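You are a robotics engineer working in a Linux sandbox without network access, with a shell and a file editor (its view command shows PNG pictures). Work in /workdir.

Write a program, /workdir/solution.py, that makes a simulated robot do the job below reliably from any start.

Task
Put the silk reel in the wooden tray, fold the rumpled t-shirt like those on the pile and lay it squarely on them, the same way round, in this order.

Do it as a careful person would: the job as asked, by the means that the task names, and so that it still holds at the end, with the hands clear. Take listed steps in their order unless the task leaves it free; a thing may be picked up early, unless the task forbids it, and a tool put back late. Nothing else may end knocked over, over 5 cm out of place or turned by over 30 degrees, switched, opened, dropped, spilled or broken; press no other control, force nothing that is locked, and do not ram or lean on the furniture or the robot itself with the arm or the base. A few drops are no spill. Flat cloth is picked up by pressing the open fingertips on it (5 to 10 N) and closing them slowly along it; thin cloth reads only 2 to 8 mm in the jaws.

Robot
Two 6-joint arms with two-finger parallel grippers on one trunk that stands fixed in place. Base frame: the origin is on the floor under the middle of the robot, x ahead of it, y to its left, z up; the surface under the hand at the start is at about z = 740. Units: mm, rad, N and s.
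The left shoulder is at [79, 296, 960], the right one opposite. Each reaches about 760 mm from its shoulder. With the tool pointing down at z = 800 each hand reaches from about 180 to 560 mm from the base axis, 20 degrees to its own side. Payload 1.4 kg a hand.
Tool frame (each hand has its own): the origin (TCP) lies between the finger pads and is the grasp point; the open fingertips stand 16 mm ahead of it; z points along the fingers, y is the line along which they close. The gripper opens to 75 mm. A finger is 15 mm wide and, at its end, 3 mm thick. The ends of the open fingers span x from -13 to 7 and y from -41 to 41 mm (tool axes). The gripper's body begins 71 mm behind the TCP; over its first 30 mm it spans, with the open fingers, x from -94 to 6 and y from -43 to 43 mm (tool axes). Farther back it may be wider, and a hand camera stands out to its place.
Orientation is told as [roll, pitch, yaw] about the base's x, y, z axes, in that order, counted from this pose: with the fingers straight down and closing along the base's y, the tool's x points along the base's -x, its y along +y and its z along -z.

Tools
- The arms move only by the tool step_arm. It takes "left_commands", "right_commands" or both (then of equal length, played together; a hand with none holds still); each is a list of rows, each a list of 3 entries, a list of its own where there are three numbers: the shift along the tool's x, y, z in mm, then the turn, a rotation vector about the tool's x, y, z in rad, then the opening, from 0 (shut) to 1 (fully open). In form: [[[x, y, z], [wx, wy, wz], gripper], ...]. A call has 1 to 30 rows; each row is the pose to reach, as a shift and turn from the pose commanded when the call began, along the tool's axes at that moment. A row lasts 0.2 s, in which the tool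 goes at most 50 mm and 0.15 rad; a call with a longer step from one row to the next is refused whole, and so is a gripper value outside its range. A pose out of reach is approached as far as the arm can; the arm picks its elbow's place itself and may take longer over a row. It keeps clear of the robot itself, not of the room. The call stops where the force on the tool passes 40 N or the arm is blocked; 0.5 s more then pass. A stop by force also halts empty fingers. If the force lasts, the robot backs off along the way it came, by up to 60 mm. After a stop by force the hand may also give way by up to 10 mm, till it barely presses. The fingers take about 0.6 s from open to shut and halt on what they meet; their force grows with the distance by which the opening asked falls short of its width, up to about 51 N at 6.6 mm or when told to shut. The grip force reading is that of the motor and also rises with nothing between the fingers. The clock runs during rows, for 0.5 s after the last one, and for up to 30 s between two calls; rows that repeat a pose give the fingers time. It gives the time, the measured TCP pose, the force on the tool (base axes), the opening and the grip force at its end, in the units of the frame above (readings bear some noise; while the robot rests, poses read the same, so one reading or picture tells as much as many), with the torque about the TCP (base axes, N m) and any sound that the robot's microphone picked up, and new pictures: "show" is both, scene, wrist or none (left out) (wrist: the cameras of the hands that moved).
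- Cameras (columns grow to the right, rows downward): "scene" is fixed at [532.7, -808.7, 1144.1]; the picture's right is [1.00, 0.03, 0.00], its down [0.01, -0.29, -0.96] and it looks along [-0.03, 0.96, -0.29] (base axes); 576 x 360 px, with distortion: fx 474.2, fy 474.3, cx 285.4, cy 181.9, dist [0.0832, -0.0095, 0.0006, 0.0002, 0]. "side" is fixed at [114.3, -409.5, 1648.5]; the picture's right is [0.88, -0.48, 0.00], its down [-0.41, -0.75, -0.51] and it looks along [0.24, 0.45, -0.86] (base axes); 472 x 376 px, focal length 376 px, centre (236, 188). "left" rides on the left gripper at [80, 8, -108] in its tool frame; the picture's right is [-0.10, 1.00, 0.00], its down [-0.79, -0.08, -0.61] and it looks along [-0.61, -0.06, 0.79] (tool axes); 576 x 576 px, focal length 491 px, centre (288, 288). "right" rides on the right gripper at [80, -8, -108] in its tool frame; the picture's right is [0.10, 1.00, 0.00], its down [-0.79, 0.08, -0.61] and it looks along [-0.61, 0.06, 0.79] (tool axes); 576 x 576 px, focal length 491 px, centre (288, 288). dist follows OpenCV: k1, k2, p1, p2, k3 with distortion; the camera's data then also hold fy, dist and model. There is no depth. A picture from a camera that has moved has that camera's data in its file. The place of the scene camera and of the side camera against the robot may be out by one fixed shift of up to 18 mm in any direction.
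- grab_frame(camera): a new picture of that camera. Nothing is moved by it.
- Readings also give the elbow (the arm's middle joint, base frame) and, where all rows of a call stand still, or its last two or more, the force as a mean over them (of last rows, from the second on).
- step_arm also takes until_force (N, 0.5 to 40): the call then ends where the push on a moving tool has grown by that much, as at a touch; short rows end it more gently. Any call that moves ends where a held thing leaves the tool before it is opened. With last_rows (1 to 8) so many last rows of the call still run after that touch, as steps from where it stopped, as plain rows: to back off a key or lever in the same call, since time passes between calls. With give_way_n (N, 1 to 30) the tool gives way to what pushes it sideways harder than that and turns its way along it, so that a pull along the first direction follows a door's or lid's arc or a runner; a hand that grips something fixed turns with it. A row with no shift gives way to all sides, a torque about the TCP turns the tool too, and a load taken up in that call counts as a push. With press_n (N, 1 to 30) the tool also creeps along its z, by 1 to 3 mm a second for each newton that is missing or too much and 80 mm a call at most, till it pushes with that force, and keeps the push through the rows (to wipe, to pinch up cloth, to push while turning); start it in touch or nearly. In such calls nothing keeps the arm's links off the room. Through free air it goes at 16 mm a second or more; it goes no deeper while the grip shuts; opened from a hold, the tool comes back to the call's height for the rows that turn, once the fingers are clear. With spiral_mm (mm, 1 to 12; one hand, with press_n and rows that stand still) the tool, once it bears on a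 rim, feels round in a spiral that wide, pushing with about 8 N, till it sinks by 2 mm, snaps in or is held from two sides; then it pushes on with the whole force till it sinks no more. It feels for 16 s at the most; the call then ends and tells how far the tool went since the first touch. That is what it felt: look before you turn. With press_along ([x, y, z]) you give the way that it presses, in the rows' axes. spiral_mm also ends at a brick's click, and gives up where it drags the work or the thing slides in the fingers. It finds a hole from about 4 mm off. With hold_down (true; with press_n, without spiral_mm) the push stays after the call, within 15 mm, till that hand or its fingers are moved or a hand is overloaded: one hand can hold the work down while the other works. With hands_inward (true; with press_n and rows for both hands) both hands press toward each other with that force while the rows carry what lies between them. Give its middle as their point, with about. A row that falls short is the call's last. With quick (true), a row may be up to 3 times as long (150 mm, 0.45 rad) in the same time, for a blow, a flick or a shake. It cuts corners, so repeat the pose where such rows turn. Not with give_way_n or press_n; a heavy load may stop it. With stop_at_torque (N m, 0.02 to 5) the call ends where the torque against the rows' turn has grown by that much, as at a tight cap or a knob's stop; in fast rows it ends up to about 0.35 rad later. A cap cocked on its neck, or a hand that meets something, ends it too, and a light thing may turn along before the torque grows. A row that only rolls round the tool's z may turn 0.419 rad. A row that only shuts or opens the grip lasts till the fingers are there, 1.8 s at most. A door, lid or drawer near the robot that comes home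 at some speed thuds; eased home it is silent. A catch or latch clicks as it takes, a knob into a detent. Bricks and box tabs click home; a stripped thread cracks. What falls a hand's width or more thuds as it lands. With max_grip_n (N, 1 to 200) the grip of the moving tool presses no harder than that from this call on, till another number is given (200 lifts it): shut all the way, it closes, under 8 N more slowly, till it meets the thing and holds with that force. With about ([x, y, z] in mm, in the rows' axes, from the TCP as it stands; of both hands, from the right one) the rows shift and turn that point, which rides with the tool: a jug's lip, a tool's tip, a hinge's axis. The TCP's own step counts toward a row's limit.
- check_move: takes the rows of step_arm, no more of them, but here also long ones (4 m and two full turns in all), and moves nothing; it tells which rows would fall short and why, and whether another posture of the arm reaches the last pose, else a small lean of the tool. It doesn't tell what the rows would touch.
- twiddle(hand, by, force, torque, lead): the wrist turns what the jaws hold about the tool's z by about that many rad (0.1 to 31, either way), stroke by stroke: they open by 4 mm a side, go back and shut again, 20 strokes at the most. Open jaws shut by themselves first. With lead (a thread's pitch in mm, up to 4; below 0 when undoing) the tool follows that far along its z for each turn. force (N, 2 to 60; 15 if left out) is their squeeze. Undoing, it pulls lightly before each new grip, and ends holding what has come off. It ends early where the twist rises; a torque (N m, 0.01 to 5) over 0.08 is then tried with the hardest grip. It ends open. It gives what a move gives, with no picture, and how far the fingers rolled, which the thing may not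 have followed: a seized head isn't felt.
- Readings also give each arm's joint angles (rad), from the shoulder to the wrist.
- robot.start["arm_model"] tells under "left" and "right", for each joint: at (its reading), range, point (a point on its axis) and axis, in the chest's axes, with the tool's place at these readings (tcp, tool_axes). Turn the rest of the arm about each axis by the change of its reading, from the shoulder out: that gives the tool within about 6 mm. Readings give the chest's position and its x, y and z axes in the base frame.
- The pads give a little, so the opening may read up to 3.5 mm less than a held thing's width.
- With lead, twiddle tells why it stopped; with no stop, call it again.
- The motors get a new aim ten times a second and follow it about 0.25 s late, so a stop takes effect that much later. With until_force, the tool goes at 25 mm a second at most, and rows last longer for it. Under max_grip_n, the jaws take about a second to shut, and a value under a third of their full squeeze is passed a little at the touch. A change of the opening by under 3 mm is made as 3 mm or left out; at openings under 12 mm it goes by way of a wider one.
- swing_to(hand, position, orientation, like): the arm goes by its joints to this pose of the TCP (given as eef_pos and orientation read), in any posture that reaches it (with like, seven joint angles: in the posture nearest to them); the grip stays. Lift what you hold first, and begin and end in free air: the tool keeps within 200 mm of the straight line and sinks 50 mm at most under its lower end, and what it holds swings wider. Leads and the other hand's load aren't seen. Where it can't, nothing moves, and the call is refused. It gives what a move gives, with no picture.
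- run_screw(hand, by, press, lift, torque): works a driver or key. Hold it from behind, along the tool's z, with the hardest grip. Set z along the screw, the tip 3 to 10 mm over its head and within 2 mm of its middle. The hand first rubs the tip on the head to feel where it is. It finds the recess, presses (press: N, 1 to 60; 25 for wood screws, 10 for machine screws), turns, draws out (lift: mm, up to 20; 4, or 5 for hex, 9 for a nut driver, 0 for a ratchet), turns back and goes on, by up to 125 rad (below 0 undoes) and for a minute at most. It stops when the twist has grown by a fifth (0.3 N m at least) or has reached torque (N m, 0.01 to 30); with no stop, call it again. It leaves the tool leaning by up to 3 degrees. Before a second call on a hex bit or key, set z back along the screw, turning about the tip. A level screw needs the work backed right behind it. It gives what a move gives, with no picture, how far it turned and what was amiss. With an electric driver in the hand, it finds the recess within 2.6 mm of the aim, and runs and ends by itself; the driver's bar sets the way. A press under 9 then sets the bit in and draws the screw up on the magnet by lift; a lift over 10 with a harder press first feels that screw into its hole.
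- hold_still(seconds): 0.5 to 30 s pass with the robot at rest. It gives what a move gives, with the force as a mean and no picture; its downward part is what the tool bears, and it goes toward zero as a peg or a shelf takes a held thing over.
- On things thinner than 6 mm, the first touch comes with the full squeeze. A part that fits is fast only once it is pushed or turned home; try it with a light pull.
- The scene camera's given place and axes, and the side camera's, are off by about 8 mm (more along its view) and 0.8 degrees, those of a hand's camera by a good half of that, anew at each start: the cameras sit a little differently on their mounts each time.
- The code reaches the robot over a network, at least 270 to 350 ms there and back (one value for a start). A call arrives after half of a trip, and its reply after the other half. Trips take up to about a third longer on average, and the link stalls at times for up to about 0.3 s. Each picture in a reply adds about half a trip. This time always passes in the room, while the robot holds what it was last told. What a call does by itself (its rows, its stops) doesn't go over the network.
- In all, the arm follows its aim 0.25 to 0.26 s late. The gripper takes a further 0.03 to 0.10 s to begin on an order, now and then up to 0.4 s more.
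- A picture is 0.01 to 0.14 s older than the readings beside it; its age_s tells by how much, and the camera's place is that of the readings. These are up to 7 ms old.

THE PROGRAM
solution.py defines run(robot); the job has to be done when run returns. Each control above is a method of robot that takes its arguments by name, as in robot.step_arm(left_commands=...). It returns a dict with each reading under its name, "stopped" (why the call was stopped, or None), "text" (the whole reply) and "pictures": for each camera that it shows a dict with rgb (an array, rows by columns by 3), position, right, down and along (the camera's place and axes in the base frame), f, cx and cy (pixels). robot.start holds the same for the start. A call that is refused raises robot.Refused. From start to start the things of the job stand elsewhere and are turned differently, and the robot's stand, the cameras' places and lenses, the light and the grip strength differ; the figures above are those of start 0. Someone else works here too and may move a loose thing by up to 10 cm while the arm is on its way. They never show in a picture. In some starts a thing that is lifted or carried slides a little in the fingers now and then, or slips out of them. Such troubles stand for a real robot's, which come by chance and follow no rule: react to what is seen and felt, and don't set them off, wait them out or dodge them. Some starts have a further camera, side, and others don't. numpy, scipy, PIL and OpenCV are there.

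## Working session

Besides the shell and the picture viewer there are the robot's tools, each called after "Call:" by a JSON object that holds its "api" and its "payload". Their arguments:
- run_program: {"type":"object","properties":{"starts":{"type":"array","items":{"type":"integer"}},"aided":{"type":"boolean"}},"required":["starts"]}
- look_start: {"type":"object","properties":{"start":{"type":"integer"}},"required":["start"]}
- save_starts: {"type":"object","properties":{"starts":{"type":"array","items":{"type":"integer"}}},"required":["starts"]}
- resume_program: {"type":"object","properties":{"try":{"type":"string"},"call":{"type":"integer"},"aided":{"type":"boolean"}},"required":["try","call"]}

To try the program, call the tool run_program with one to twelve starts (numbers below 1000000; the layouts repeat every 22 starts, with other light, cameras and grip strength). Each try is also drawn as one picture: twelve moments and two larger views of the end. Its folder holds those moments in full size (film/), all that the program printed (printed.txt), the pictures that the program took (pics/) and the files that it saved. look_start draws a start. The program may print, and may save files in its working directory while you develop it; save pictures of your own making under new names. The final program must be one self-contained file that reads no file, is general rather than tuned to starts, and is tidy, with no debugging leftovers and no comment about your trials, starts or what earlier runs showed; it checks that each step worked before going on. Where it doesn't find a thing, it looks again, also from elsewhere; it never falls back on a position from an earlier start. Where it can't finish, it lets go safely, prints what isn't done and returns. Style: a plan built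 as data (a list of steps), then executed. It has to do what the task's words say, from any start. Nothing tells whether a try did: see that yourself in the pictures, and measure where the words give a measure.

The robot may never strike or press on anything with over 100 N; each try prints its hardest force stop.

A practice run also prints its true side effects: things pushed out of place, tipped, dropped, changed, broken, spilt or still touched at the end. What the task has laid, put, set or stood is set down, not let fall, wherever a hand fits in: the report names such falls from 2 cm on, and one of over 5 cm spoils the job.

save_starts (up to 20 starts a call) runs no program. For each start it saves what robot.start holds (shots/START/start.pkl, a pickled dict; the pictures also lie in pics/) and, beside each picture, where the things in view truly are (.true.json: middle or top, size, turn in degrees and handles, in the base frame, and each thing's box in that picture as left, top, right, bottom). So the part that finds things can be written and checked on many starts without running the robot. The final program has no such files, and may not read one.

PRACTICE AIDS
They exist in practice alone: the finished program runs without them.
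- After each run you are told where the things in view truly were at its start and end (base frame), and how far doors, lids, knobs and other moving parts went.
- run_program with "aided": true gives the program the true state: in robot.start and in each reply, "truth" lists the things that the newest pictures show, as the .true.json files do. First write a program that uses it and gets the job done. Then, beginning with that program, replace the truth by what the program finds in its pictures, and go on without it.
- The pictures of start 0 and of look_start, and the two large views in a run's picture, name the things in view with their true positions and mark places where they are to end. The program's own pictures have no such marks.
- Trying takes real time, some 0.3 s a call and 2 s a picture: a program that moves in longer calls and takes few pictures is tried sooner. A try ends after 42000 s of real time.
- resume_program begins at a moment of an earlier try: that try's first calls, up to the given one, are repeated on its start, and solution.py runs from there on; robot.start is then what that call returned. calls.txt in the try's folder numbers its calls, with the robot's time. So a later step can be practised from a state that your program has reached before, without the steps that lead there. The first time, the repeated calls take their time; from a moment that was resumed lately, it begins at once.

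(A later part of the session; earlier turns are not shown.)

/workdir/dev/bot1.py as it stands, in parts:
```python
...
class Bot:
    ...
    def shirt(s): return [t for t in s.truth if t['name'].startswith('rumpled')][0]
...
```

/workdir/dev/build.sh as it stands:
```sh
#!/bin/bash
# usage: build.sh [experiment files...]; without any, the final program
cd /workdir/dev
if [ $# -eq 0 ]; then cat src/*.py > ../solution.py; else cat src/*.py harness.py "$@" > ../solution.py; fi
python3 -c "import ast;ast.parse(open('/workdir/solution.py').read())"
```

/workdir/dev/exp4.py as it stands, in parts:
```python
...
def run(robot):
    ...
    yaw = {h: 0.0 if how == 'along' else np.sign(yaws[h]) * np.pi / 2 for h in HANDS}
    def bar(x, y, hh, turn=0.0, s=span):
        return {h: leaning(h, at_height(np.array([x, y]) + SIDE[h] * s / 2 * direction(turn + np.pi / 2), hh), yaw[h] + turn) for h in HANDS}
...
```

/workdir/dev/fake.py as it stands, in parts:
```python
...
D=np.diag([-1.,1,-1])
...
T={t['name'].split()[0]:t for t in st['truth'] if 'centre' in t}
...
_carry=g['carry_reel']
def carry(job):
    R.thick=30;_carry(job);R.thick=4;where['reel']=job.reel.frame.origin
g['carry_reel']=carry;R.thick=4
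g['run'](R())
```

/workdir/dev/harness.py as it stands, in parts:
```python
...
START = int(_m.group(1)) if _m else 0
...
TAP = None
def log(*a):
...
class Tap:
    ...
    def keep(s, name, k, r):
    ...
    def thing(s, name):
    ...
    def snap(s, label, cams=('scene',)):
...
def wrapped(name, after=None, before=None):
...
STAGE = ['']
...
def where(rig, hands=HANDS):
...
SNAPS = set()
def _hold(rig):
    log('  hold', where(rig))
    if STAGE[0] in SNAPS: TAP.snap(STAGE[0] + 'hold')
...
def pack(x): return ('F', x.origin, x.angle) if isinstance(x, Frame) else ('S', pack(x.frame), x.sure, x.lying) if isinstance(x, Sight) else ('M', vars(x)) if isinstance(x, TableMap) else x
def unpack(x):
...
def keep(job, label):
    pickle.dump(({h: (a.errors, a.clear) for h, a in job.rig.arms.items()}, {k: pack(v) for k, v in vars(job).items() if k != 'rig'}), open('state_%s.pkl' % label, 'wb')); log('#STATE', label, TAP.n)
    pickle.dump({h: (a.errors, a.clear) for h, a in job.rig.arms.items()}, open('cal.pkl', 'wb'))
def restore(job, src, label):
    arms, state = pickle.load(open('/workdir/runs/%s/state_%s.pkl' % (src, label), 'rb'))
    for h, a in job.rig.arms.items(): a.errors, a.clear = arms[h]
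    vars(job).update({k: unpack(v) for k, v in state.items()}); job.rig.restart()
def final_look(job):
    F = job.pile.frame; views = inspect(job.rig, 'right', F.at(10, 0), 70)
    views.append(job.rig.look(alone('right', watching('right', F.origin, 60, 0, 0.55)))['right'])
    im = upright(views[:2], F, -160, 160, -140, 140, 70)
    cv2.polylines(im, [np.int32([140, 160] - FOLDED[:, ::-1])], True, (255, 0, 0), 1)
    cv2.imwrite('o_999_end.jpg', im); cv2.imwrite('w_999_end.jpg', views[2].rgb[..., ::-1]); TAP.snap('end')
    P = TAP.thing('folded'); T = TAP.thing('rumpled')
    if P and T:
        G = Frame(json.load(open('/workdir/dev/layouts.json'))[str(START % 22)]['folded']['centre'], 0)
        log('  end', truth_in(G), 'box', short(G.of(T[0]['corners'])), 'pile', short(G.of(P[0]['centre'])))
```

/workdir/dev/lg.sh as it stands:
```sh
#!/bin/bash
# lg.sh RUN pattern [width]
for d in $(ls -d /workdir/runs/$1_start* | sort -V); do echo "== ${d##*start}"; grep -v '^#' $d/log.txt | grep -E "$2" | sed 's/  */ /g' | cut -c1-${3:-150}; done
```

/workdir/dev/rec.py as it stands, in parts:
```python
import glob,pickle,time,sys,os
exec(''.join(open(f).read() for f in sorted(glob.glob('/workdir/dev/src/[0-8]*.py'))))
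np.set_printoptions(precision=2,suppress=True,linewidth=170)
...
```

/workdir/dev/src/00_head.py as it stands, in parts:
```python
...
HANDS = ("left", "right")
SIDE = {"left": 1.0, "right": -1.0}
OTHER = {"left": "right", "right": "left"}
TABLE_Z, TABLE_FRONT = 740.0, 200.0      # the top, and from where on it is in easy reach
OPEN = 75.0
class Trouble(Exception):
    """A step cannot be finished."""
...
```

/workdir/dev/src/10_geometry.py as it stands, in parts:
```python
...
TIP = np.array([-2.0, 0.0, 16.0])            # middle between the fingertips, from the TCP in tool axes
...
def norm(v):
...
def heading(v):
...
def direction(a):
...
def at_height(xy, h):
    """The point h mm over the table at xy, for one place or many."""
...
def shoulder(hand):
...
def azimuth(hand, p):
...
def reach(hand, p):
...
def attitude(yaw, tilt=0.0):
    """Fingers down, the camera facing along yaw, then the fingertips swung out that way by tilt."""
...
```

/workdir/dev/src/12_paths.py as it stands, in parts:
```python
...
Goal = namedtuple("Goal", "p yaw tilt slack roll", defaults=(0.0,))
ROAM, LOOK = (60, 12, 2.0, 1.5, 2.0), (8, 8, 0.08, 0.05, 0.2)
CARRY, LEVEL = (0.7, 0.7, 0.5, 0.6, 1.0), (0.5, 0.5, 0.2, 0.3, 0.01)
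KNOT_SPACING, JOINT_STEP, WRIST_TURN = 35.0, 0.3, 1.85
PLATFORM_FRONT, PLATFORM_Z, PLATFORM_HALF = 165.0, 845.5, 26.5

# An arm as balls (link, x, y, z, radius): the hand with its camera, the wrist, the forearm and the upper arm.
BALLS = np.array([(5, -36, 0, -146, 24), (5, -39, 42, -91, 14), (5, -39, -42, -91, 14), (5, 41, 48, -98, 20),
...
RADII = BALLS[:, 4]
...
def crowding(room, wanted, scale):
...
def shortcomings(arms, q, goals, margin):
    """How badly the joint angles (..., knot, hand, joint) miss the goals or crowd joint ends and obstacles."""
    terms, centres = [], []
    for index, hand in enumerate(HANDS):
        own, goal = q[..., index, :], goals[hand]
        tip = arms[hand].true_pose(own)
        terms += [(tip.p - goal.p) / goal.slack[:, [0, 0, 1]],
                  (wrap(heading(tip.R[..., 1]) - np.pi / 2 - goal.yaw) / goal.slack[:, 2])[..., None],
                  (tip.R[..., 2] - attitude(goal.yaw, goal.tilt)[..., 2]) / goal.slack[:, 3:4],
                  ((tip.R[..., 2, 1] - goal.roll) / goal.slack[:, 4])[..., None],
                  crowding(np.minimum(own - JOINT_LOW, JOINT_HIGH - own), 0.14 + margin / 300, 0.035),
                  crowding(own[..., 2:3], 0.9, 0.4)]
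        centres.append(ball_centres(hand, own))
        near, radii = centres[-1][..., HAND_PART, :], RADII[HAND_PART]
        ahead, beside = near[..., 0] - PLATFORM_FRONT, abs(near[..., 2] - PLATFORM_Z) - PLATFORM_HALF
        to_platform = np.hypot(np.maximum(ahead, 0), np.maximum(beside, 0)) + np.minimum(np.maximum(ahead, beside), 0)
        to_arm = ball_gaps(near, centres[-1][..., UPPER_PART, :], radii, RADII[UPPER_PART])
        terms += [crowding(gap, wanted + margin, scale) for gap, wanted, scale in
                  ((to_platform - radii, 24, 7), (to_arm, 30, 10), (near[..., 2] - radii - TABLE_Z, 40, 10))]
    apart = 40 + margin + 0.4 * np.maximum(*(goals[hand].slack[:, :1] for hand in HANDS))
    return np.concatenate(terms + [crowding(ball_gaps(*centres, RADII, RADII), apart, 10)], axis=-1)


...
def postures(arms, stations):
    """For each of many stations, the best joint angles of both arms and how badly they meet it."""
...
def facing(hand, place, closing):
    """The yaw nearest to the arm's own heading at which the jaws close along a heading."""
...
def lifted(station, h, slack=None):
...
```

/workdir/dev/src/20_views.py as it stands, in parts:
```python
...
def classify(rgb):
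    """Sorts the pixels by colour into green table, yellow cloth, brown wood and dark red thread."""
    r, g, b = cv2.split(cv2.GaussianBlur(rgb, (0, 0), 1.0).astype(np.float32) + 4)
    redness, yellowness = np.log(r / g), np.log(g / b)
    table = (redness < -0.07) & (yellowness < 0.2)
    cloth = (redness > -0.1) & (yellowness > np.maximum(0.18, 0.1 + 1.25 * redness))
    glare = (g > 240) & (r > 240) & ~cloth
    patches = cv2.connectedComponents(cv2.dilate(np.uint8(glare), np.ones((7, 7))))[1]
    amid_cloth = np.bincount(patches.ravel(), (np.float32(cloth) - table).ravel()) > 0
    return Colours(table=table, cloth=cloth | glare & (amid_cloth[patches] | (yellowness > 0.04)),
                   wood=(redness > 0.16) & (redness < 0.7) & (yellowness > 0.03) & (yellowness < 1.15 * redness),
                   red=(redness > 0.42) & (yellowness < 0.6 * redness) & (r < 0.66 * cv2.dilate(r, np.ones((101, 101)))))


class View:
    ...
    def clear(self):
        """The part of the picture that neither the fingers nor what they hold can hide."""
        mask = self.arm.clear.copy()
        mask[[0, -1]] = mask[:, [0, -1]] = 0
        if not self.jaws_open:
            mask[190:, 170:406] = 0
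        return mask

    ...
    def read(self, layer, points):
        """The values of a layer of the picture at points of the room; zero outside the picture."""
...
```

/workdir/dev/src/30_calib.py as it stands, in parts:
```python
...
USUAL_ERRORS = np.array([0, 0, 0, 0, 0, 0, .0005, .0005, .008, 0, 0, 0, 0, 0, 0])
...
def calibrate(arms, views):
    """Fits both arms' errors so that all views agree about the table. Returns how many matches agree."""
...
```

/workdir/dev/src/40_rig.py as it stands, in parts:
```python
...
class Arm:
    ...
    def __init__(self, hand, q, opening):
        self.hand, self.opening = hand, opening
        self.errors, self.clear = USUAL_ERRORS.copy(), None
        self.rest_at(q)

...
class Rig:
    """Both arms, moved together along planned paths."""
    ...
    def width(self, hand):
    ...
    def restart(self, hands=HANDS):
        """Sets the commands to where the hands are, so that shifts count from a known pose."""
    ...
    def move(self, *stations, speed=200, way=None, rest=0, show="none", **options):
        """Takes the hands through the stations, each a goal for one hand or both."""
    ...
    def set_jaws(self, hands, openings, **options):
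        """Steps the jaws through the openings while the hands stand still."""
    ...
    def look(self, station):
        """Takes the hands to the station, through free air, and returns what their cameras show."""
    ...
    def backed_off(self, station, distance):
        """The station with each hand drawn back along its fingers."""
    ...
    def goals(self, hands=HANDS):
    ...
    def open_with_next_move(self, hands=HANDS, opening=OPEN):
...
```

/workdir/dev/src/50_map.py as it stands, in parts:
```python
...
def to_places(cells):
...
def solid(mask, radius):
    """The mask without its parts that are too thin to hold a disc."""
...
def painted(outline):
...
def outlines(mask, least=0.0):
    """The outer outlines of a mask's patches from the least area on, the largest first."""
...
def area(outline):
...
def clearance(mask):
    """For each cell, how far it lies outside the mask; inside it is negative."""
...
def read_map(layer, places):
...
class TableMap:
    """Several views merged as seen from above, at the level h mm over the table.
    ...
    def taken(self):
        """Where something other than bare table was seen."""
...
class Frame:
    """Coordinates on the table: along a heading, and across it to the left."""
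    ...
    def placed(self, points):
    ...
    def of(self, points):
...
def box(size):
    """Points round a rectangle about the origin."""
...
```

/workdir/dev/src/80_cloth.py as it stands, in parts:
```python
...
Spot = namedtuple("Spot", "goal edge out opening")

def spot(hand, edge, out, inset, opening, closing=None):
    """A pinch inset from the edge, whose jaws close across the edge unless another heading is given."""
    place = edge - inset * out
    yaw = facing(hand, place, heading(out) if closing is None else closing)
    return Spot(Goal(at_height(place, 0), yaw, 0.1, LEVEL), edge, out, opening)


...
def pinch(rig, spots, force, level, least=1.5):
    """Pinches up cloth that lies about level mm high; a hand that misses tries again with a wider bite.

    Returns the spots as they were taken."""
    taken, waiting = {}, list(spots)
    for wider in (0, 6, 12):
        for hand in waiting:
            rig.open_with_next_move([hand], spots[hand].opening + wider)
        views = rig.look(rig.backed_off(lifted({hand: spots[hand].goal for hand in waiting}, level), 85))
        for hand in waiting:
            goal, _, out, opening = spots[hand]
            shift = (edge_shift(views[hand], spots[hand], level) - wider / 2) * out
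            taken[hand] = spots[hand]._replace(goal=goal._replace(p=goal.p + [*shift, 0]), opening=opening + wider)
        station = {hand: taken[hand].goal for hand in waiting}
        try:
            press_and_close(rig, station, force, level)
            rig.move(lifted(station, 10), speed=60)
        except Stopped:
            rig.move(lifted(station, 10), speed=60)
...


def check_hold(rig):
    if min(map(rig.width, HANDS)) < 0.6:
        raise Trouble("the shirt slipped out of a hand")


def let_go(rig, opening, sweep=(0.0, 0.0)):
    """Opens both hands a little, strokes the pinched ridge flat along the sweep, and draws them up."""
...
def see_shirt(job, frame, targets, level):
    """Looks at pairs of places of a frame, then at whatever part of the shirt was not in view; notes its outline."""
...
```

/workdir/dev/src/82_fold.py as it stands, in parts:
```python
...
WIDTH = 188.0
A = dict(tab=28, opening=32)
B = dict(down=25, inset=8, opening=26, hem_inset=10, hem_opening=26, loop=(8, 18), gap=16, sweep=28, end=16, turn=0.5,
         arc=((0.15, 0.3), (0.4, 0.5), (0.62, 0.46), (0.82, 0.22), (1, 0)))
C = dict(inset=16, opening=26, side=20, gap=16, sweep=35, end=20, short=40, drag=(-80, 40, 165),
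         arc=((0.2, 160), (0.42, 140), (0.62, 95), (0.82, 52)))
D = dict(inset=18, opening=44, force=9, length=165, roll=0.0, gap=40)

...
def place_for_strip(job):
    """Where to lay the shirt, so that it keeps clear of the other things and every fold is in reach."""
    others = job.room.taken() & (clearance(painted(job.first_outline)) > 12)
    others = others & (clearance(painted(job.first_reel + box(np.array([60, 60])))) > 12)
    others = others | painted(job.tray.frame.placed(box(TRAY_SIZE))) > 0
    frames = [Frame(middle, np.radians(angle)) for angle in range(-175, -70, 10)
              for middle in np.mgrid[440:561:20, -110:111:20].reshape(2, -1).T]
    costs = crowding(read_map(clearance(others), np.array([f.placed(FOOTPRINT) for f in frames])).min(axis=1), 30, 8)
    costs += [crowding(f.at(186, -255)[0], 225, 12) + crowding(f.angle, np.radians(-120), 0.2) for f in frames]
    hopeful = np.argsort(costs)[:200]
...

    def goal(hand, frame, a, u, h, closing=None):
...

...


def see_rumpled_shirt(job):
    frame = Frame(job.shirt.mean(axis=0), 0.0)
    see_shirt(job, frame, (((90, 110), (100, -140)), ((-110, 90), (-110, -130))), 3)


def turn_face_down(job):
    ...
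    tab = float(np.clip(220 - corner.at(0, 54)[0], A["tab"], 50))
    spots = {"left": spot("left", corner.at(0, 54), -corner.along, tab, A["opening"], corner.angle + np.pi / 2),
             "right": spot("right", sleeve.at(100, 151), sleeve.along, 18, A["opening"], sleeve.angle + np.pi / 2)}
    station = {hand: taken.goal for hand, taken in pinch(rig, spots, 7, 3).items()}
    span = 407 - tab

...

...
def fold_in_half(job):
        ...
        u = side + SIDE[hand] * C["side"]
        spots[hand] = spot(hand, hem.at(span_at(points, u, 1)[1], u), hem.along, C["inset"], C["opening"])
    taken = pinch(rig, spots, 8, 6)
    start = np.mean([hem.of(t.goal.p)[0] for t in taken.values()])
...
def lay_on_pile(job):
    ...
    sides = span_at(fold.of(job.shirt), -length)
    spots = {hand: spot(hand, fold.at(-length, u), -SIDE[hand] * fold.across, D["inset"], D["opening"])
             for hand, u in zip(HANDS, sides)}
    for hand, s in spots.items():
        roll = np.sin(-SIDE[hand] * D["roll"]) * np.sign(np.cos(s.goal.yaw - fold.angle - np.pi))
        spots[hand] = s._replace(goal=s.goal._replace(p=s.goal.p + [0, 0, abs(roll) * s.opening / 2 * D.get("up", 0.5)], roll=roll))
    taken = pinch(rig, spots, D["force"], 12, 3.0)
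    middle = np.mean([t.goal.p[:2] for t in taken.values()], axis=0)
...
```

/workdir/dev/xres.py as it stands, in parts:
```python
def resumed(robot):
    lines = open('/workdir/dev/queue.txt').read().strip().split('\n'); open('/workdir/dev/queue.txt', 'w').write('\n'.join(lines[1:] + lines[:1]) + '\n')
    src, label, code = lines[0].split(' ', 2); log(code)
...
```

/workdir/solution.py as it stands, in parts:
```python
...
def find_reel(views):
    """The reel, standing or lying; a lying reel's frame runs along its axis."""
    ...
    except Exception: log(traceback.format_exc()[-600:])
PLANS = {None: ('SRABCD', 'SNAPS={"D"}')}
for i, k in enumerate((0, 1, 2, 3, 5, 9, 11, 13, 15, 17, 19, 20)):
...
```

View /workdir/dev/t.png

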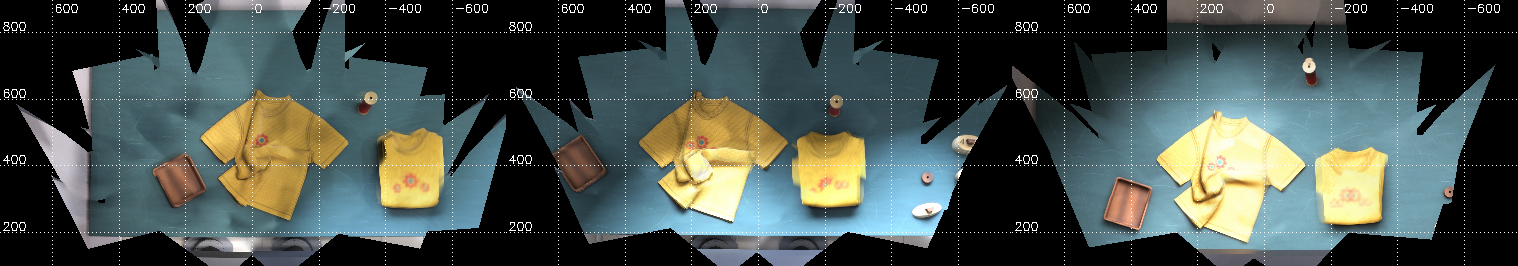

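```bash
cd /workdir/dev && rm -rf old/src2 && cp -r src old/src2 && python3 - <<'E'
import re
def sub(f,a,b,n=1):
    s=open('src/'+f).read(); assert a in s,(f,a); open('src/'+f,'w').write(s.replace(a,b,n))
sub('20_views.py','glare = (g > 240) & (r > 240) & ~cloth','glare = (g > 222) & (r > 222) & ~cloth')
sub('20_views.py','mask[190:, 170:406] = 0','mask[198:, 170:406] = 0')
sub('12_paths.py','''                  ((to_platform - radii, 24, 7), (to_arm, 30, 10), (near[..., 2] - radii - TABLE_Z, 40, 10))]
''','''                  ((to_platform - radii, 24, 7), (to_arm, 30, 10), (near[..., 2] - radii - TABLE_Z, 40, 10))]
        terms.append(crowding(arms[hand].side_room - SIDE[hand] * centres[-1][..., 1] - RADII, 0, 4))
''')
sub('12_paths.py','PLATFORM_FRONT, PLATFORM_Z, PLATFORM_HALF = 165.0, 845.5, 26.5\n','PLATFORM_FRONT, PLATFORM_Z, PLATFORM_HALF = 165.0, 845.5, 26.5\nSIDE_ROOM = 490.0          # an arm swings out no farther than this, unless the table was seen to go on\n')
sub('40_rig.py','''        self.errors, self.clear = USUAL_ERRORS.copy(), None
''','''        self.errors, self.clear, self.side_room = USUAL_ERRORS.copy(), None, SIDE_ROOM
        self.held_from = None
''')
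E
cat > src/60_find.py <<'E'


# ---------------------------------------------------------------- looking for things

# Viewpoints for either hand: distance from the shoulder, inward swing, height, tilt and turn (mm and degrees).
SURVEY = [(230, -15, 195, -15, 0), (300, -12, 250, 0, 0), (330, 15, 200, 10, 85), (400, 10, 150, 0, 40),
          (400, 10, 150, 0, -40), (480, 20, 180, 15, 0), (320, 33, 245, 0, 0), (230, 35, 195, -15, 0)]
OUTSKIRTS = [(250, 0, 230, 10, 80), (420, -5, 220, 15, 60), (500, 0, 220, 20, 0), (380, 25, 260, 20, -30)]
PARKING = (300, -12, 250, 0, 0)

# Ways to watch a place: the fingertips' height, their least and greatest tilt, and the place's angle off their axis.
Look = namedtuple("Look", "height least most angle")
STEEPLY, ASLANT, PAST_A_LOAD = Look(210, -0.3, 0.2, 0.48), Look(150, 0.3, 0.4, 0.48), Look(230, -0.1, 0.4, 0.29)

REEL_RADIUS, REEL_LENGTH = 16.5, 42.0
TRAY_SIZE, TRAY_HEIGHT, TRAY_FLOOR = np.array([130.0, 110.0]), 20.0, 5.0
PILE_HEIGHT = 42.0
FOLDED = np.array([(-114, 0), (-114, 92), (88, 92), (114, 57), (102, 35), (102, -35), (114, -57), (88, -92),
                   (-114, -92), (-114, 0)], float)       # outline of a folded shirt, the collar ahead

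Sight = namedtuple("Sight", "frame sure lying", defaults=(False,))


def viewpoint(hand, radius, inward, height, tilt, turn):
    swing = -SIDE[hand] * np.radians(inward)
    place = shoulder(hand)[:2] + radius * direction(swing)
    return Goal(at_height(place, height), swing + SIDE[hand] * np.radians(turn), np.radians(tilt), LOOK)


def alone(hand, goal):
    """A station for one hand, with the other out of its way."""
    return {hand: goal, OTHER[hand]: viewpoint(OTHER[hand], *PARKING)}


def nearer_hand(place):
    return min(HANDS, key=lambda hand: reach(hand, place))


def watching(hand, place, level=0.0, turn=0.0, look=STEEPLY):
    """A goal from which the hand's camera has a place in the clear part of its picture."""
    h, yaw = look.height + 0.6 * level, azimuth(hand, place) + turn
    tilt = np.clip((reach(hand, place) - 520) / 460, look.least, look.most)
    camera, ray = np.array([(82, 0, -124), (-np.sin(look.angle), 0, np.cos(look.angle))]) @ attitude(yaw, tilt).T
    middle = camera - ray * (h - level + camera[2]) / ray[2]
    return Goal(at_height(place - middle[:2], h), yaw, tilt, LOOK)


def gaze(rig, viewpoints):
    return [view for v in viewpoints for view in rig.look({hand: viewpoint(hand, *v) for hand in HANDS}).values()]


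def inspect(rig, hand, place, level=0.0, look=STEEPLY):
    """Views of a place from the two sides that suit the arm best."""
    turns = np.arange(-1.6, 1.7, 0.2)
    stations = [alone(hand, watching(hand, place, level, turn, look)) for turn in turns]
    costs = postures(rig.arms, stations)[1] + 3 * turns ** 2
    first = np.argmin(costs[:-4] + costs[4:])
    return [rig.look(stations[index])[hand] for index in (first, first + 4)]


def locate(rig, name, find, last, level, look=STEEPLY, hand=None):
    """Looks closely where a thing was last seen. Follows it if it has moved, and searches the table if it is gone."""
    searches, place = [SURVEY, OUTSKIRTS, SURVEY], last and last.frame.origin
    for _ in range(8):
        if place is not None:
            sight = find(inspect(rig, hand or nearer_hand(place), place, level, look))
            if sight and sight.sure and norm(sight.frame.origin - place) < 50:
                return sight
        elif searches:
            sight = find(gaze(rig, searches.pop(0)))
        place = sight and sight.frame.origin
    raise Trouble(f"the {name} is not to be seen")
E
sed -n '/^def find_tray/,$p' old/src2/60_find.py | (echo; echo; cat) >> src/60_find.py
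cat > src/70_reel.py <<'E'


# ---------------------------------------------------------------- the reel

EASY_REACH, GRASP_HEIGHT, CARRY_HEIGHT = 650.0, 24.0, 100.0
FIRM = (0.5, 0.5, 0.1, 0.03, 0.02)


def see_reel(job):
    job.reel = locate(job.rig, "silk reel", find_reel, job.reel, REEL_LENGTH / 2, ASLANT)


def see_tray(job, look=STEEPLY, hand=None):
    job.tray = locate(job.rig, "tray", find_tray, job.tray, TRAY_HEIGHT, look, hand)


def sees_reel_and_tray(job):
    see_tray(job)
    see_reel(job)
    return True


def reel_is_in_tray(job):
    see_reel(job)
    see_tray(job)
    return bool(np.all(abs(job.tray.frame.of(job.reel.frame.origin)) < TRAY_SIZE / 2 - REEL_RADIUS))


def halfway_place(job):
    """A bare place that both hands reach."""
    places = np.mgrid[400:721:10, -250:251:10].reshape(2, -1).T.astype(float)
    farthest = np.max([np.linalg.norm(places - shoulder(hand)[:2], axis=1) for hand in HANDS], axis=0)
    room = read_map(clearance(job.room.taken() | ~solid(job.room.seen, 10)), places)
    return places[np.argmin(crowding(room, 55, 10) + crowding(-farthest, -560, 60))]


def reel_hold(hand, place, floor, yaw, tilt):
    """The goal at which the pads lie beside a reel that rests at the place."""
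    return Goal(at_height(place, floor + GRASP_HEIGHT) + TIP[2] * attitude(yaw, tilt)[:, 2], yaw, tilt, FIRM)


def best_hold(rig, hand, reel, target):
    """The yaws at the reel and at the target, and the one tilt for both, that suit the arm best."""
    start = reel.frame.origin
    yaw = facing(hand, start, reel.frame.angle + np.pi / 2) if reel.lying else azimuth(hand, start)
    choices = [(yaw, azimuth(hand, target) + turn, tilt) for turn in (0, -0.6, 0.6, -1.2, 1.2)
               for tilt in (0.3, 0.45, 0.6, 0.75)]
    costs = [postures(rig.arms, [alone(hand, reel_hold(hand, place, 0, choice[end], choice[2])) for choice in choices])[1]
             for end, place in enumerate((start, target))]
    return choices[np.argmin(sum(costs) + [abs(choice[1] - azimuth(hand, target)) for choice in choices])]


def take_reel(job, hand, floor, yaw, tilt):
    rig, place = job.rig, job.reel.frame.origin
    above = rig.backed_off({hand: reel_hold(hand, place, floor, yaw, tilt)}, 120)[hand]
    seen = find_reel([rig.look(alone(hand, above))[hand]])
    if not seen or norm(seen.frame.origin - place) > 15:
        raise Trouble("the reel is no longer where it was")
    hold = {hand: reel_hold(hand, (place + seen.frame.origin) / 2, floor, yaw, tilt)}
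    rig.move(rig.backed_off(hold, 60), hold, speed=100, rest=1)
    rig.arms[hand].held_from = hold[hand]
    rig.set_jaws([hand], [50.0, 42.0, 0.0])
    rig.move(lifted(hold, CARRY_HEIGHT), speed=120)
    check_hold(rig, [hand], REEL_RADIUS)


def is_over_tray(job, view):
    """Whether the view shows no bare table where the tray should be."""
    inside = np.mgrid[-1:1:15j, -1:1:15j].reshape(2, -1).T * (TRAY_SIZE / 2 - 8)
    points = at_height(job.tray.frame.placed(inside), TRAY_HEIGHT / 2)
    return view.read(view.colours.table & (view.clear() > 0), points).mean() < 0.04


def carry_reel(job):
    """Takes the reel toward the tray; where no hand reaches both, to a place from which the other hand can.

    Returns whether it went all the way."""
    rig, start, tray = job.rig, job.reel.frame.origin, job.tray.frame.origin
    hand = min(HANDS, key=lambda hand: max(reach(hand, start), reach(hand, tray)))
    direct = reach(hand, tray) < EASY_REACH and reach(hand, start) < EASY_REACH + 70
    direct = direct or nearer_hand(start) == nearer_hand(tray) or reach(nearer_hand(tray), start) < EASY_REACH + 40
    hand, target = (hand, tray) if direct else (nearer_hand(start), halfway_place(job))
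    yaw, end_yaw, tilt = best_hold(rig, hand, job.reel, target)
    lower = (REEL_LENGTH / 2 - REEL_RADIUS) * job.reel.lying
    take_reel(job, hand, -lower, yaw, tilt)
    for _ in range(4):
        hold = {hand: reel_hold(hand, target, TRAY_FLOOR * direct - lower - 1, end_yaw, tilt)}
        view = rig.look(lifted(hold, CARRY_HEIGHT))[hand]
        check_hold(rig, [hand], REEL_RADIUS)
        if not direct or is_over_tray(job, view):
            break
        see_tray(job, PAST_A_LOAD, hand)
        target = job.tray.frame.origin
    else:
        raise Trouble("the hand does not get over the tray")
    job.reel = job.reel._replace(frame=Frame(target, end_yaw))
    rig.move(lifted(hold, 15), speed=120)
    rig.arms[hand].held_from = hold[hand]
    rig.move(hold, speed=40, rest=1)
    rig.set_jaws([hand], [42.0, 50.0])
    rig.move(rig.backed_off(hold, 60), lifted(rig.backed_off(hold, 60), 50), speed=120)
    rig.open_with_next_move()
    return direct


def put_reel_in_tray(job):
    if not carry_reel(job):
        see_reel(job)
        carry_reel(job)
E
python3 - <<'E'
def sub(f,a,b,n=1):
    s=open('/workdir/dev/src/'+f).read(); assert a in s,(f,a); open('/workdir/dev/src/'+f,'w').write(s.replace(a,b,n))
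sub('80_cloth.py','''def spot(hand, edge, out, inset, opening, closing=None):
    """A pinch inset from the edge, whose jaws close across the edge unless another heading is given."""
    place = edge - inset * out
    yaw = facing(hand, place, heading(out) if closing is None else closing)
    return Spot(Goal(at_height(place, 0), yaw, 0.1, LEVEL), edge, out, opening)
''','''def spot(hand, edge, out, inset, opening, rise=0.0, closing=None):
    """A pinch inset from the edge, whose jaws close across the edge unless another heading is given.

    The fingertips stand on a line that slopes up from the edge by the rise."""
    place = edge - inset * out
    yaw = facing(hand, place, heading(out) if closing is None else closing)
    roll = -rise * direction(yaw + np.pi / 2) @ out
    return Spot(Goal(at_height(place, rise * opening / 4), yaw, 0.1, LEVEL, roll), edge, out, opening)
''')
sub('80_cloth.py','''        views = rig.look(rig.backed_off(lifted({hand: spots[hand].goal for hand in waiting}, level), 85))
''','''        edges = {hand: spots[hand].goal._replace(p=at_height(spots[hand].edge - 10 * spots[hand].out, level)) for hand in waiting}
        views = rig.look(rig.backed_off(edges, 85))
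''')
sub('80_cloth.py','''        station = {hand: taken[hand].goal for hand in waiting}
''','''            rig.arms[hand].held_from = lifted({hand: taken[hand].goal}, level + 8)[hand]
        station = {hand: taken[hand].goal for hand in waiting}
''')
sub('80_cloth.py','''def check_hold(rig):
    if min(map(rig.width, HANDS)) < 0.6:
        raise Trouble("the shirt slipped out of a hand")


''','')
s=open('/workdir/dev/src/40_rig.py').read()+'''

def check_hold(rig, hands=HANDS, least=0.6):
    for hand in hands:
        if rig.width(hand) < least:
            raise Trouble(f"the {hand} hand is empty")


def let_go_safely(rig):
    """Takes what the hands hold back to where it lay, opens them there and lifts them clear."""
    shut = {hand: arm.held_from for hand, arm in rig.arms.items() if arm.opening == 0 and arm.held_from}
    loaded = {hand: goal for hand, goal in shut.items() if rig.width(hand) > 0.6}
    empty = {hand: arm.goal for hand, arm in rig.arms.items() if hand not in loaded and arm.goal.p[2] < TABLE_Z + 90}

    def lay_back():
        rig.move(lifted(loaded, 60), lifted(loaded, 15), speed=120, way=CARRY)
        rig.move(loaded, speed=40)

    def open_jaws(hands):
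        for hand in hands:
            rig.set_jaws([hand], [min(rig.width(hand) + 20, OPEN)])

    for hands, action in ((empty, lambda: open_jaws(empty)), (empty, lambda: rig.move(lifted(empty, 90, CARRY))),
                          (loaded, lay_back), (loaded, lambda: open_jaws(loaded)),
                          (loaded, lambda: rig.move(lifted(rig.goals(loaded), 90, CARRY)))):
        try:
            if hands:
                action()
        except (Trouble, rig.robot.Refused) as trouble:
            print("While letting go:", trouble)
    rig.open_with_next_move()
'''
open('/workdir/dev/src/40_rig.py','w').write(s)
sub('82_fold.py','tab, A["opening"], corner.angle + np.pi / 2)','tab, A["opening"], closing=corner.angle + np.pi / 2)')
sub('82_fold.py','sleeve.along, 18, A["opening"], sleeve.angle + np.pi / 2)}','sleeve.along, A["inset"], A["ropening"], closing=sleeve.angle + np.pi / 2)}')
sub('82_fold.py','pinch(rig, spots, 7, 3).items()}\n    span = 407 - tab','pinch(rig, spots, A["force"], 3, A["least"]).items()}\n    span = 425 - A["inset"] - tab')
sub('82_fold.py','A = dict(tab=28, opening=32)','A = dict(tab=28, opening=32, ropening=32, inset=18, force=7, least=1.5)')
sub('82_fold.py','down=25, inset=8,','down=10, inset=12,')
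sub('82_fold.py','turn=0.5,','turn=0.0,')
sub('82_fold.py','C = dict(inset=16, opening=26, side=20, gap=16, sweep=35,','C = dict(inset=16, opening=26, rise=0.12, force=8, side=20, gap=22, sweep=45,')
sub('82_fold.py','C["inset"], C["opening"])\n    taken = pinch(rig, spots, 8, 6)','C["inset"], C["opening"], C["rise"])\n    taken = pinch(rig, spots, C["force"], 6)')
sub('82_fold.py','''D["inset"], D["opening"])
             for hand, u in zip(HANDS, sides)}
    for hand, s in spots.items():
        roll = np.sin(-SIDE[hand] * D["roll"]) * np.sign(np.cos(s.goal.yaw - fold.angle - np.pi))
        spots[hand] = s._replace(goal=s.goal._replace(p=s.goal.p + [0, 0, abs(roll) * s.opening / 2 * D.get("up", 0.5)], roll=roll))
''','''D["inset"], D["opening"], D["rise"])
             for hand, u in zip(HANDS, sides)}
''')
sub('82_fold.py','roll=0.0, gap=40','rise=0.0, gap=40')
sub('82_fold.py','crowding(f.angle, np.radians(-120), 0.2)','crowding(f.angle, np.radians(-120), 0.1)')
sub('82_fold.py','''    others = job.room.taken() & (clearance(painted(job.first_outline)) > 12)
    others = others & (clearance(painted(job.first_reel + box(np.array([60, 60])))) > 12)
    others = others | painted(job.tray.frame.placed(box(TRAY_SIZE))) > 0
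''','''    others = job.others | (painted(job.tray.frame.placed(box(TRAY_SIZE))) > 0)
''')
sub('82_fold.py','''def see_rumpled_shirt(job):
    frame = Frame(job.shirt.mean(axis=0), 0.0)
    see_shirt(job, frame, (((90, 110), (100, -140)), ((-110, 90), (-110, -130))), 3)
''','''def lies_face_up(job):
    frame = Frame(job.shirt.mean(axis=0), 0.0)
    see_shirt(job, frame, (((90, 110), (100, -140)), ((-110, 90), (-110, -130))), 3)
    return area(job.shirt) > 100000
''')
E
cat > src/90_plan.py <<'E'


# ---------------------------------------------------------------- the plan


class Job:
    """The robot, and what was last seen of each thing."""

    def __init__(self, robot):
        self.rig = Rig(robot)
        self.views = self.rig.views()
        self.room = self.others = self.reel = self.tray = self.pile = self.shirt = None
        self.strip = self.hem = self.fold = None
        self.matches = 0


def survey(job):
    """Looks over the table with both hands, and learns from the pictures where the hands truly are."""
    rig = job.rig
    rig.restart()
    job.views += gaze(rig, OUTSKIRTS if job.room else SURVEY)
    job.matches = calibrate(rig.arms, job.views)
    job.room = TableMap(job.views)
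    job.reel, job.tray, job.pile = (find(job.views) for find in (find_reel, find_tray, find_pile))
    job.shirt = next(iter(outlines(solid(job.room.cloth, 4), 70000)), None)


def knows_the_table(job):
    if job.matches < 30 or any(thing is None for thing in (job.reel, job.tray, job.pile, job.shirt)):
        return False
    to_be_moved = painted(job.shirt) | painted(job.reel.frame.origin + box(np.array([60, 60])))
    job.others = job.room.taken() & (clearance(to_be_moved) > 12)
    across = to_places(np.argwhere(solid(job.room.table, 10))[:, ::-1])[:, 1]
    for hand, arm in job.rig.arms.items():
        arm.side_room = max(SIDE_ROOM, np.max(SIDE[hand] * across))
    return True


# A step: what it achieves, the look that tells whether it can begin, the deed, the look that tells whether it worked.
Step = namedtuple("Step", "aim ready deed done tries")
PLAN = [
    Step("find the things on the table", None, survey, knows_the_table, 3),
    Step("put the silk reel in the tray", sees_reel_and_tray, put_reel_in_tray, reel_is_in_tray, 5),
    Step("lay the t-shirt face down with one side folded in", lies_face_up, turn_face_down, lies_face_down, 3),
    Step("fold in its other side", lies_face_down, fold_other_side, is_a_strip, 3),
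    Step("fold it in half", is_a_strip, fold_in_half, is_folded, 3),
    Step("lay it on the pile", is_folded, lay_on_pile, lies_on_pile, 3),
]


def carry_out(job, step, just_seen):
    """Tries a step, each time after a fresh look, until it is seen to have worked. Returns whether it did."""
    for attempt in range(step.tries):
        try:
            if step.ready and (attempt or step.ready is not just_seen) and not step.ready(job):
                return False
            step.deed(job)
            if step.done(job):
                return True
            print(f"Did not manage to {step.aim}.")
        except (Trouble, job.rig.robot.Refused) as trouble:
            print(f"Could not {step.aim}: {trouble}.")
            let_go_safely(job.rig)
    return False


def run(robot):
    job, just_seen = Job(robot), None
    for index, step in enumerate(PLAN):
        if not carry_out(job, step, just_seen):
            print("Not done:", "; ".join(left.aim for left in PLAN[index:]))
            return
        just_seen = step.done
    print("The reel is in the tray, and the t-shirt lies folded on the pile.")
E
python3 - <<'E'
f='/workdir/dev/harness.py';s=open(f).read()
s=s.replace('''def _hold(rig):
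    log('  hold', where(rig))''','''def _hold(rig, hands=HANDS, *a):
    log('  hold', where(rig, hands))''')
s=s.replace("{h: (a.errors, a.clear) for h, a in job.rig.arms.items()}, {k: pack(v) for k, v in vars(job).items() if k != 'rig'})","{h: (a.errors, a.clear) for h, a in job.rig.arms.items()}, {k: pack(v) for k, v in vars(job).items() if k not in ('rig', 'views')})")
s=s.replace('''vars(job).update({k: unpack(v) for k, v in state.items()}); job.rig.restart()''','''vars(job).update({k: unpack(v) for k, v in state.items()}); job.rig.restart()
    old = job.others; sh, re_ = job.shirt, job.reel
    if old is None: job.shirt, job.reel = job.first_outline, Sight(Frame(job.first_reel, 0), True)
    job.matches = 99; knows_the_table(job); job.shirt, job.reel = sh, re_
    if old is not None: job.others = old''')
s=s.replace("watching('right', F.origin, 60, 0, 0.55)","watching('right', F.origin, 60, 0, Look(210, 0.25, 0.6, 0.48))")
s+='''wrapped('knows_the_table', lambda r, job: log('  matches', job.matches, 'room', *['%.0f' % a.side_room for a in job.rig.arms.values()], r))
def print(*a, file=None, **k):
    import builtins
    builtins.print(*a, file=file, **k) if file else log('  SAYS', *a)
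'''
open(f,'w').write(s)
E
cat > x1.py <<'E'
LETTERS = 'SRABCD'
def steps(job, letters, seen=None):
    for k in letters:
        STAGE[0] = k; step = PLAN[LETTERS.index(k)]; step = step._replace(**{f: globals()[getattr(step, f).__name__] for f in ('ready', 'deed', 'done') if getattr(step, f)})
        log(k, 't', job.rig.reply['t']); ok = carry_out(job, step._replace(tries=min(step.tries, TRIES)), step.ready if seen == 'resumed' else seen); seen = step.done
        if k == 'R' and ok and 'A' in letters: STAGE[0] = 'A'; lies_face_up(job); seen = lies_face_up
        if k == 'D': final_look(job)
        if not ok: log('  FAILED'); TAP.snap('fail'); return
        keep(job, k)
TRIES = 9
def run(robot):
    try:
        job = Job(Tap(robot)); seen = None
        if robot.start['t'] > 1:
            lines = open('/workdir/dev/queue.txt').read().strip().split('\n'); open('/workdir/dev/queue.txt', 'w').write('\n'.join(lines[1:] + lines[:1]) + '\n')
            src, label, letters, code = (lines[0] + ' ').split(' ', 3); log(src, label, code); restore(job, src, label); seen = 'resumed'
        else: letters, code = PLANS.get(START, PLANS[None]); log(code)
        exec(code, globals()); steps(job, letters, seen)
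    except Exception: log(traceback.format_exc()[-600:])
PLANS = {None: ('SRABCD', 'SNAPS={"D"}')}
E
sed -i "s/def carry(job):/def carry(job):\n    R.thick=30;r=_carry(job);R.thick=4;where['reel']=job.reel.frame.origin;return r\ndef _old(job):/" fake.py
sed -i "s/^g\['carry_reel'\]=carry;R.thick=4/g['carry_reel']=carry;R.thick=4;g['is_over_tray']=lambda *a:True/" fake.py
./build.sh x1.py && time python3 fake.py 0 && grep -v '^#' /tmp/dry_start0/log.txt | cut -c1-170 | head -60
```

```text
SNAPS={"D"}
S t 0.0
  matches 999 room 690 638 True
R t 0.0
   tray [285,405] 0  true [285,405,750]
   silk reel [666,-145] 0  true [666,-145,761]
  carry right to [550,-30] [14,29,43]
  hold r off[1,2,10] ang[14,44,0] w30.0
  hold r off[0,2,5] ang[29,44,0] w30.0
   silk reel [550,-30] 0  true [666,-145,761]
  carry left to [285,405] [-34,59,34]
  hold l off[1,-2,10] ang[-34,35,0] w30.0
  hold l off[-1,2,1] ang[60,35,0] w30.0
   silk reel [285,405] 0  true [666,-145,761]
   tray [285,405] 0  true [285,405,750]
  seen 4 area 99 a -197..191 [-72,32] [-112,158] [-236,212] [-110,104] TRUE [[-69,160],[-196,-61],[46,-231],[60,207],[178,0]] top 54
A t 0.0
  place -125 [540,50]
  pinch l off[7,-3,-19] ang[-38,-15,1] w4.0 r off[-24,-16,-37] ang[-16,11,-5] w4.0
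  hold l off[2,2,-2] ang[-100,-11,21] w4.0 r off[-1,4,-2] ang[-43,-13,21] w4.0
  down l off[1,1,-5] ang[-118,0,34] w4.0 r off[3,-2,-4] ang[-89,2,1] w4.0
  seen 6 area 98 a -156..224 [-269,-159] [-335,-19] [-351,1] [-315,-4] TRUE [[-43,-323],[211,-300],[212,-4],[-155,-244],[-53,-29]] top 54
B t 0.0
  pinch l off[-19,3,-30] ang[55,3,4] w4.0 r off[-9,-16,-30] ang[55,2,0] w4.0
  hold l off[2,-1,-4] ang[55,10,-6] w4.0 r off[3,-1,-4] ang[53,10,-3] w4.0
  seen 6 area 96 a -154..222 [-268,-143] [-333,-17] [-348,-1] [-314,-7] TRUE [[-43,-321],[211,-299],[212,-3],[-155,-243],[-53,-27]] top 54
  fit 0 [-221,-1] miss 1.9
C t 0.0
  pinch l off[-30,32,-38] ang[-37,18,8] w4.0 r off[-14,-13,-33] ang[-35,-7,3] w4.0
  hold l off[3,2,-3] ang[-26,40,-16] w4.0 r off[0,2,-4] ang[-19,27,24] w4.0
  seen 6 area 93 a -194..175 [-268,-141] [-333,-24] [-350,-6] [-316,-12] TRUE [[-86,-321],[168,-299],[169,-3],[-198,-242],[-96,-27]] top 54
  fit -1 [111,0] miss 1.8
D t 0.0
   pile [338,-267] 0  true [338,-267,771]
  pinch l off[-16,17,-38] ang[56,-6,5] w4.0 r off[-52,-33,-72] ang[51,24,4] w4.0
  hold l off[-1,-1,8] ang[47,59,-18] w4.0 r off[-2,-2,4] ang[53,36,2] w4.0
  down l off[2,-1,-4] ang[3,27,-14] w4.0 r off[3,0,-2] ang[-1,22,5] w4.0
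  end TRUE [[-38,537],[-165,316],[77,146],[91,584],[209,377]] top 54 box [[80,589],[-165,316],[66,141],[227,418]] pile [0,0]
real	0m17.548s
user	0m19.569s
sys	0m0.855s
```

```bash
cd /workdir/dev && sed -i 's/return area(job.shirt) > 100000/return area(job.shirt) > 80000/; ' src/82_fold.py && sed -i 's/4), 70000)), None)/4), 60000)), None)/' src/90_plan.py && ./build.sh x1.py; for d in $(ls -d ../runs/019_start* | sort -V); do echo ${d##*/} $(grep '#STATE' $d/log.txt | cut -d' ' -f2,3 | tr '\n' ' ') $(grep -m1 'seen' $d/log.txt | cut -c1-18); done; ./lg.sh 019 'pinch|^[ABCD] t' 120 | awk '/==/{print;next} /^A t/{f=1;next} /^B t/{f=0} f'
```

```text
019_start0 S 16 R 74 A 96 B 115 seen 5 area 98 a
019_start1 S 16 R 54 A 76 B 95 C 116 D 160 seen 5 area 98 a
019_start2 S 16 R 74 seen 5 area 95 a
019_start3 S 16 R 71 A 96 B 115 C 149 D 208 seen 4 area 99 a
019_start5 S 16 TROUBLE the tray
019_start9 S 16 R 54 A 76 B 95 seen 5 area 100
019_start11 S 16 R 54 A 78 B 97 seen 5 area 99 a
019_start13 S 16 R 54 A 78 B 97 C 144 D 189 seen 5 area 97 a
019_start15 S 16 R 54 A 78 B 97 C 146 D 177 seen 5 area 98 a
019_start17 S 16
019_start19 S 16 R 74 A 100 B 119 C 140 D 171 seen 5 area 97 a
019_start20 S 16 R 54 A 76 B 97 C 131 seen 5 area 97 a
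== 0
 pinch l-2 r+0 l off[1,-2,3] ang[-35,-16,0] w2.4 r off[0,0,1] ang[-15,15,0] w4.1
== 1
 pinch l+0 r-0 l off[0,1,0] ang[-38,-10,0] w2.8 r off[4,3,2] ang[29,35,1] w1.8
== 2
 station = {hand: taken.goal for hand, taken in pinch(rig, spots, 7, 3).items()}
 File "solution.py", line 1039, in pinch
== 3
 pinch l-4 r-6 l off[0,0,2] ang[-2,-2,0] w3.6 r off[1,1,1] ang[13,22,0] w4.5
== 5
== 9
 pinch l-2 r+2 l off[1,-2,4] ang[-25,-17,0] w2.6 r off[3,0,1] ang[-10,2,0] w4.2
== 11
 pinch l-2 r-0 l off[0,0,3] ang[-32,-9,0] w4.0 r off[2,4,2] ang[34,33,1] w1.8
== 13
 pinch l-2 r-0 l off[0,0,2] ang[-20,1,0] w2.2 r off[-2,-1,-3] ang[-4,11,0] w4.2
== 15
 pinch l-4 r-2 l off[0,-1,2] ang[-20,-5,0] w4.6 r off[1,3,1] ang[-3,19,0] w4.6
== 17
== 19
 pinch l-2 r-0 l off[-1,0,2] ang[-30,3,0] w4.6 r off[-1,4,0] ang[17,29,1] w1.9
== 20
 pinch l-2 r-4 l off[-1,-1,2] ang[-14,3,0] w4.6 r off[-2,-1,-2] ang[2,17,0] w3.0
```

```bash
cd /workdir/dev && cat > queue.txt <<'E'
019_start1 R A A.update(inset=9)
019_start1 R A A.update(inset=14,ropening=44)
019_start11 R A A.update(inset=9)
019_start11 R A A.update(inset=4)
019_start19 R A A.update(inset=9,ropening=40,force=9)
019_start0 B C C.update(rise=0.12)
019_start9 B C C.update(rise=0.12)
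019_start0 B C C.update(rise=0.05,inset=14,opening=36)
019_start9 B C C.update(rise=0.05,inset=14,opening=36)
E
```

```text
(no output)
```

Call:
{"api": "resume_program", "payload": {"try": "019_start1", "call": 54, "aided": true}}

```text
start 1: the program ran to its end; ended at 165 s after 37 calls; force stops 0; side effects: none; picture: runs/020_start1/film.png
truly, at the start (base frame, mm): silk reel middle [574.0, -149.0, 761.0], turned 67.0 degrees; wooden tray top [288.0, 479.0, 744.0], turned -112.0 degrees; rumpled t-shirt middle [382.0, 200.0, 748.0], its own corners (two of the hem, then the upper outer ends) [[281.0, 334.0, 742.0], [202.0, 91.0, 742.0], [473.0, -26.0, 743.0], [398.0, 406.0, 741.0]], the middle of its top edge [555.0, 227.0, 742.0], 67% lying open; folded yellow t-shirt middle [338.0, -217.0, 771.0], turned -89.0 degrees; neck disc middle [319.0, -505.0, 744.0], turned -90.0 degrees; folded yellow t-shirt middle [349.0, -224.0, 750.0], turned -91.0 degrees; wooden tray middle [288.0, 479.0, 750.0], turned -112.0 degrees
truly, at the end (base frame, mm): silk reel middle [283.0, 481.0, 766.0], turned -179.0 degrees; wooden tray top [289.0, 480.0, 744.0], turned -112.0 degrees; rumpled t-shirt middle [514.0, 130.0, 745.0], its own corners (two of the hem, then the upper outer ends) [[570.0, 372.0, 742.0], [706.0, 274.0, 748.0], [427.0, 59.0, 747.0], [285.0, 169.0, 742.0]], the middle of its top edge [412.0, -36.0, 742.0], 75% lying open; folded yellow t-shirt middle [338.0, -217.0, 771.0], turned -89.0 degrees; folded yellow t-shirt middle [349.0, -224.0, 750.0], turned -91.0 degrees; wooden tray middle [289.0, 480.0, 750.0], turned -112.0 degrees
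```

Call:
{"api": "resume_program", "payload": {"try": "019_start1", "call": 54}}

```text
start 1: the program ran to its end; ended at 139 s after 24 calls; force stops 0; side effects: none; picture: runs/021_start1/film.png
truly, at the start (base frame, mm): silk reel middle [574.0, -149.0, 761.0], turned 67.0 degrees; wooden tray top [288.0, 479.0, 744.0], turned -112.0 degrees; rumpled t-shirt middle [382.0, 200.0, 748.0], its own corners (two of the hem, then the upper outer ends) [[281.0, 334.0, 742.0], [202.0, 91.0, 742.0], [473.0, -26.0, 743.0], [398.0, 406.0, 741.0]], the middle of its top edge [555.0, 227.0, 742.0], 67% lying open; folded yellow t-shirt middle [338.0, -217.0, 771.0], turned -89.0 degrees; neck disc middle [319.0, -505.0, 744.0], turned -90.0 degrees; folded yellow t-shirt middle [349.0, -224.0, 750.0], turned -91.0 degrees; wooden tray middle [288.0, 479.0, 750.0], turned -112.0 degrees
truly, at the end (base frame, mm): silk reel middle [283.0, 481.0, 766.0], turned -179.0 degrees; wooden tray top [289.0, 480.0, 744.0], turned -112.0 degrees; rumpled t-shirt middle [505.0, 123.0, 745.0], its own corners (two of the hem, then the upper outer ends) [[559.0, 374.0, 742.0], [671.0, 231.0, 747.0], [414.0, 39.0, 747.0], [272.0, 166.0, 745.0]], the middle of its top edge [404.0, -46.0, 742.0], 77% lying open; folded yellow t-shirt middle [338.0, -217.0, 771.0], turned -89.0 degrees; folded yellow t-shirt middle [349.0, -224.0, 750.0], turned -91.0 degrees; wooden tray middle [289.0, 480.0, 750.0], turned -112.0 degrees
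```

Call:
{"api": "resume_program", "payload": {"try": "019_start11", "call": 54}}

```text
start 11: the program ran to its end; ended at 141 s after 26 calls; force stops 0; side effects: none; picture: runs/022_start11/film.png
truly, at the start (base frame, mm): silk reel middle [650.0, 27.0, 761.0], turned -135.0 degrees; wooden tray top [365.0, 481.0, 744.0], turned -117.0 degrees; rumpled t-shirt middle [396.0, 198.0, 748.0], its own corners (two of the hem, then the upper outer ends) [[297.0, 333.0, 742.0], [215.0, 91.0, 742.0], [484.0, -29.0, 743.0], [415.0, 403.0, 742.0]], the middle of its top edge [570.0, 223.0, 742.0], 67% lying open; folded yellow t-shirt middle [338.0, -217.0, 771.0], turned -89.0 degrees; folded yellow t-shirt middle [349.0, -224.0, 750.0], turned -91.0 degrees; wooden tray middle [365.0, 481.0, 750.0], turned -117.0 degrees; neck disc middle [319.0, -505.0, 744.0], turned -90.0 degrees
truly, at the end (base frame, mm): silk reel middle [367.0, 483.0, 766.0], turned -80.0 degrees; wooden tray top [365.0, 481.0, 744.0], turned -117.0 degrees; rumpled t-shirt middle [490.0, 138.0, 745.0], its own corners (two of the hem, then the upper outer ends) [[523.0, 400.0, 742.0], [658.0, 257.0, 752.0], [415.0, 44.0, 746.0], [282.0, 167.0, 741.0]], the middle of its top edge [392.0, -33.0, 742.0], 80% lying open; folded yellow t-shirt middle [338.0, -217.0, 771.0], turned -89.0 degrees; folded yellow t-shirt middle [349.0, -224.0, 750.0], turned -91.0 degrees; wooden tray middle [365.0, 481.0, 750.0], turned -117.0 degrees; neck disc middle [319.0, -505.0, 744.0], turned -90.0 degrees; form slice middle [418.0, -622.0, 753.0], turned -97.0 degrees
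```

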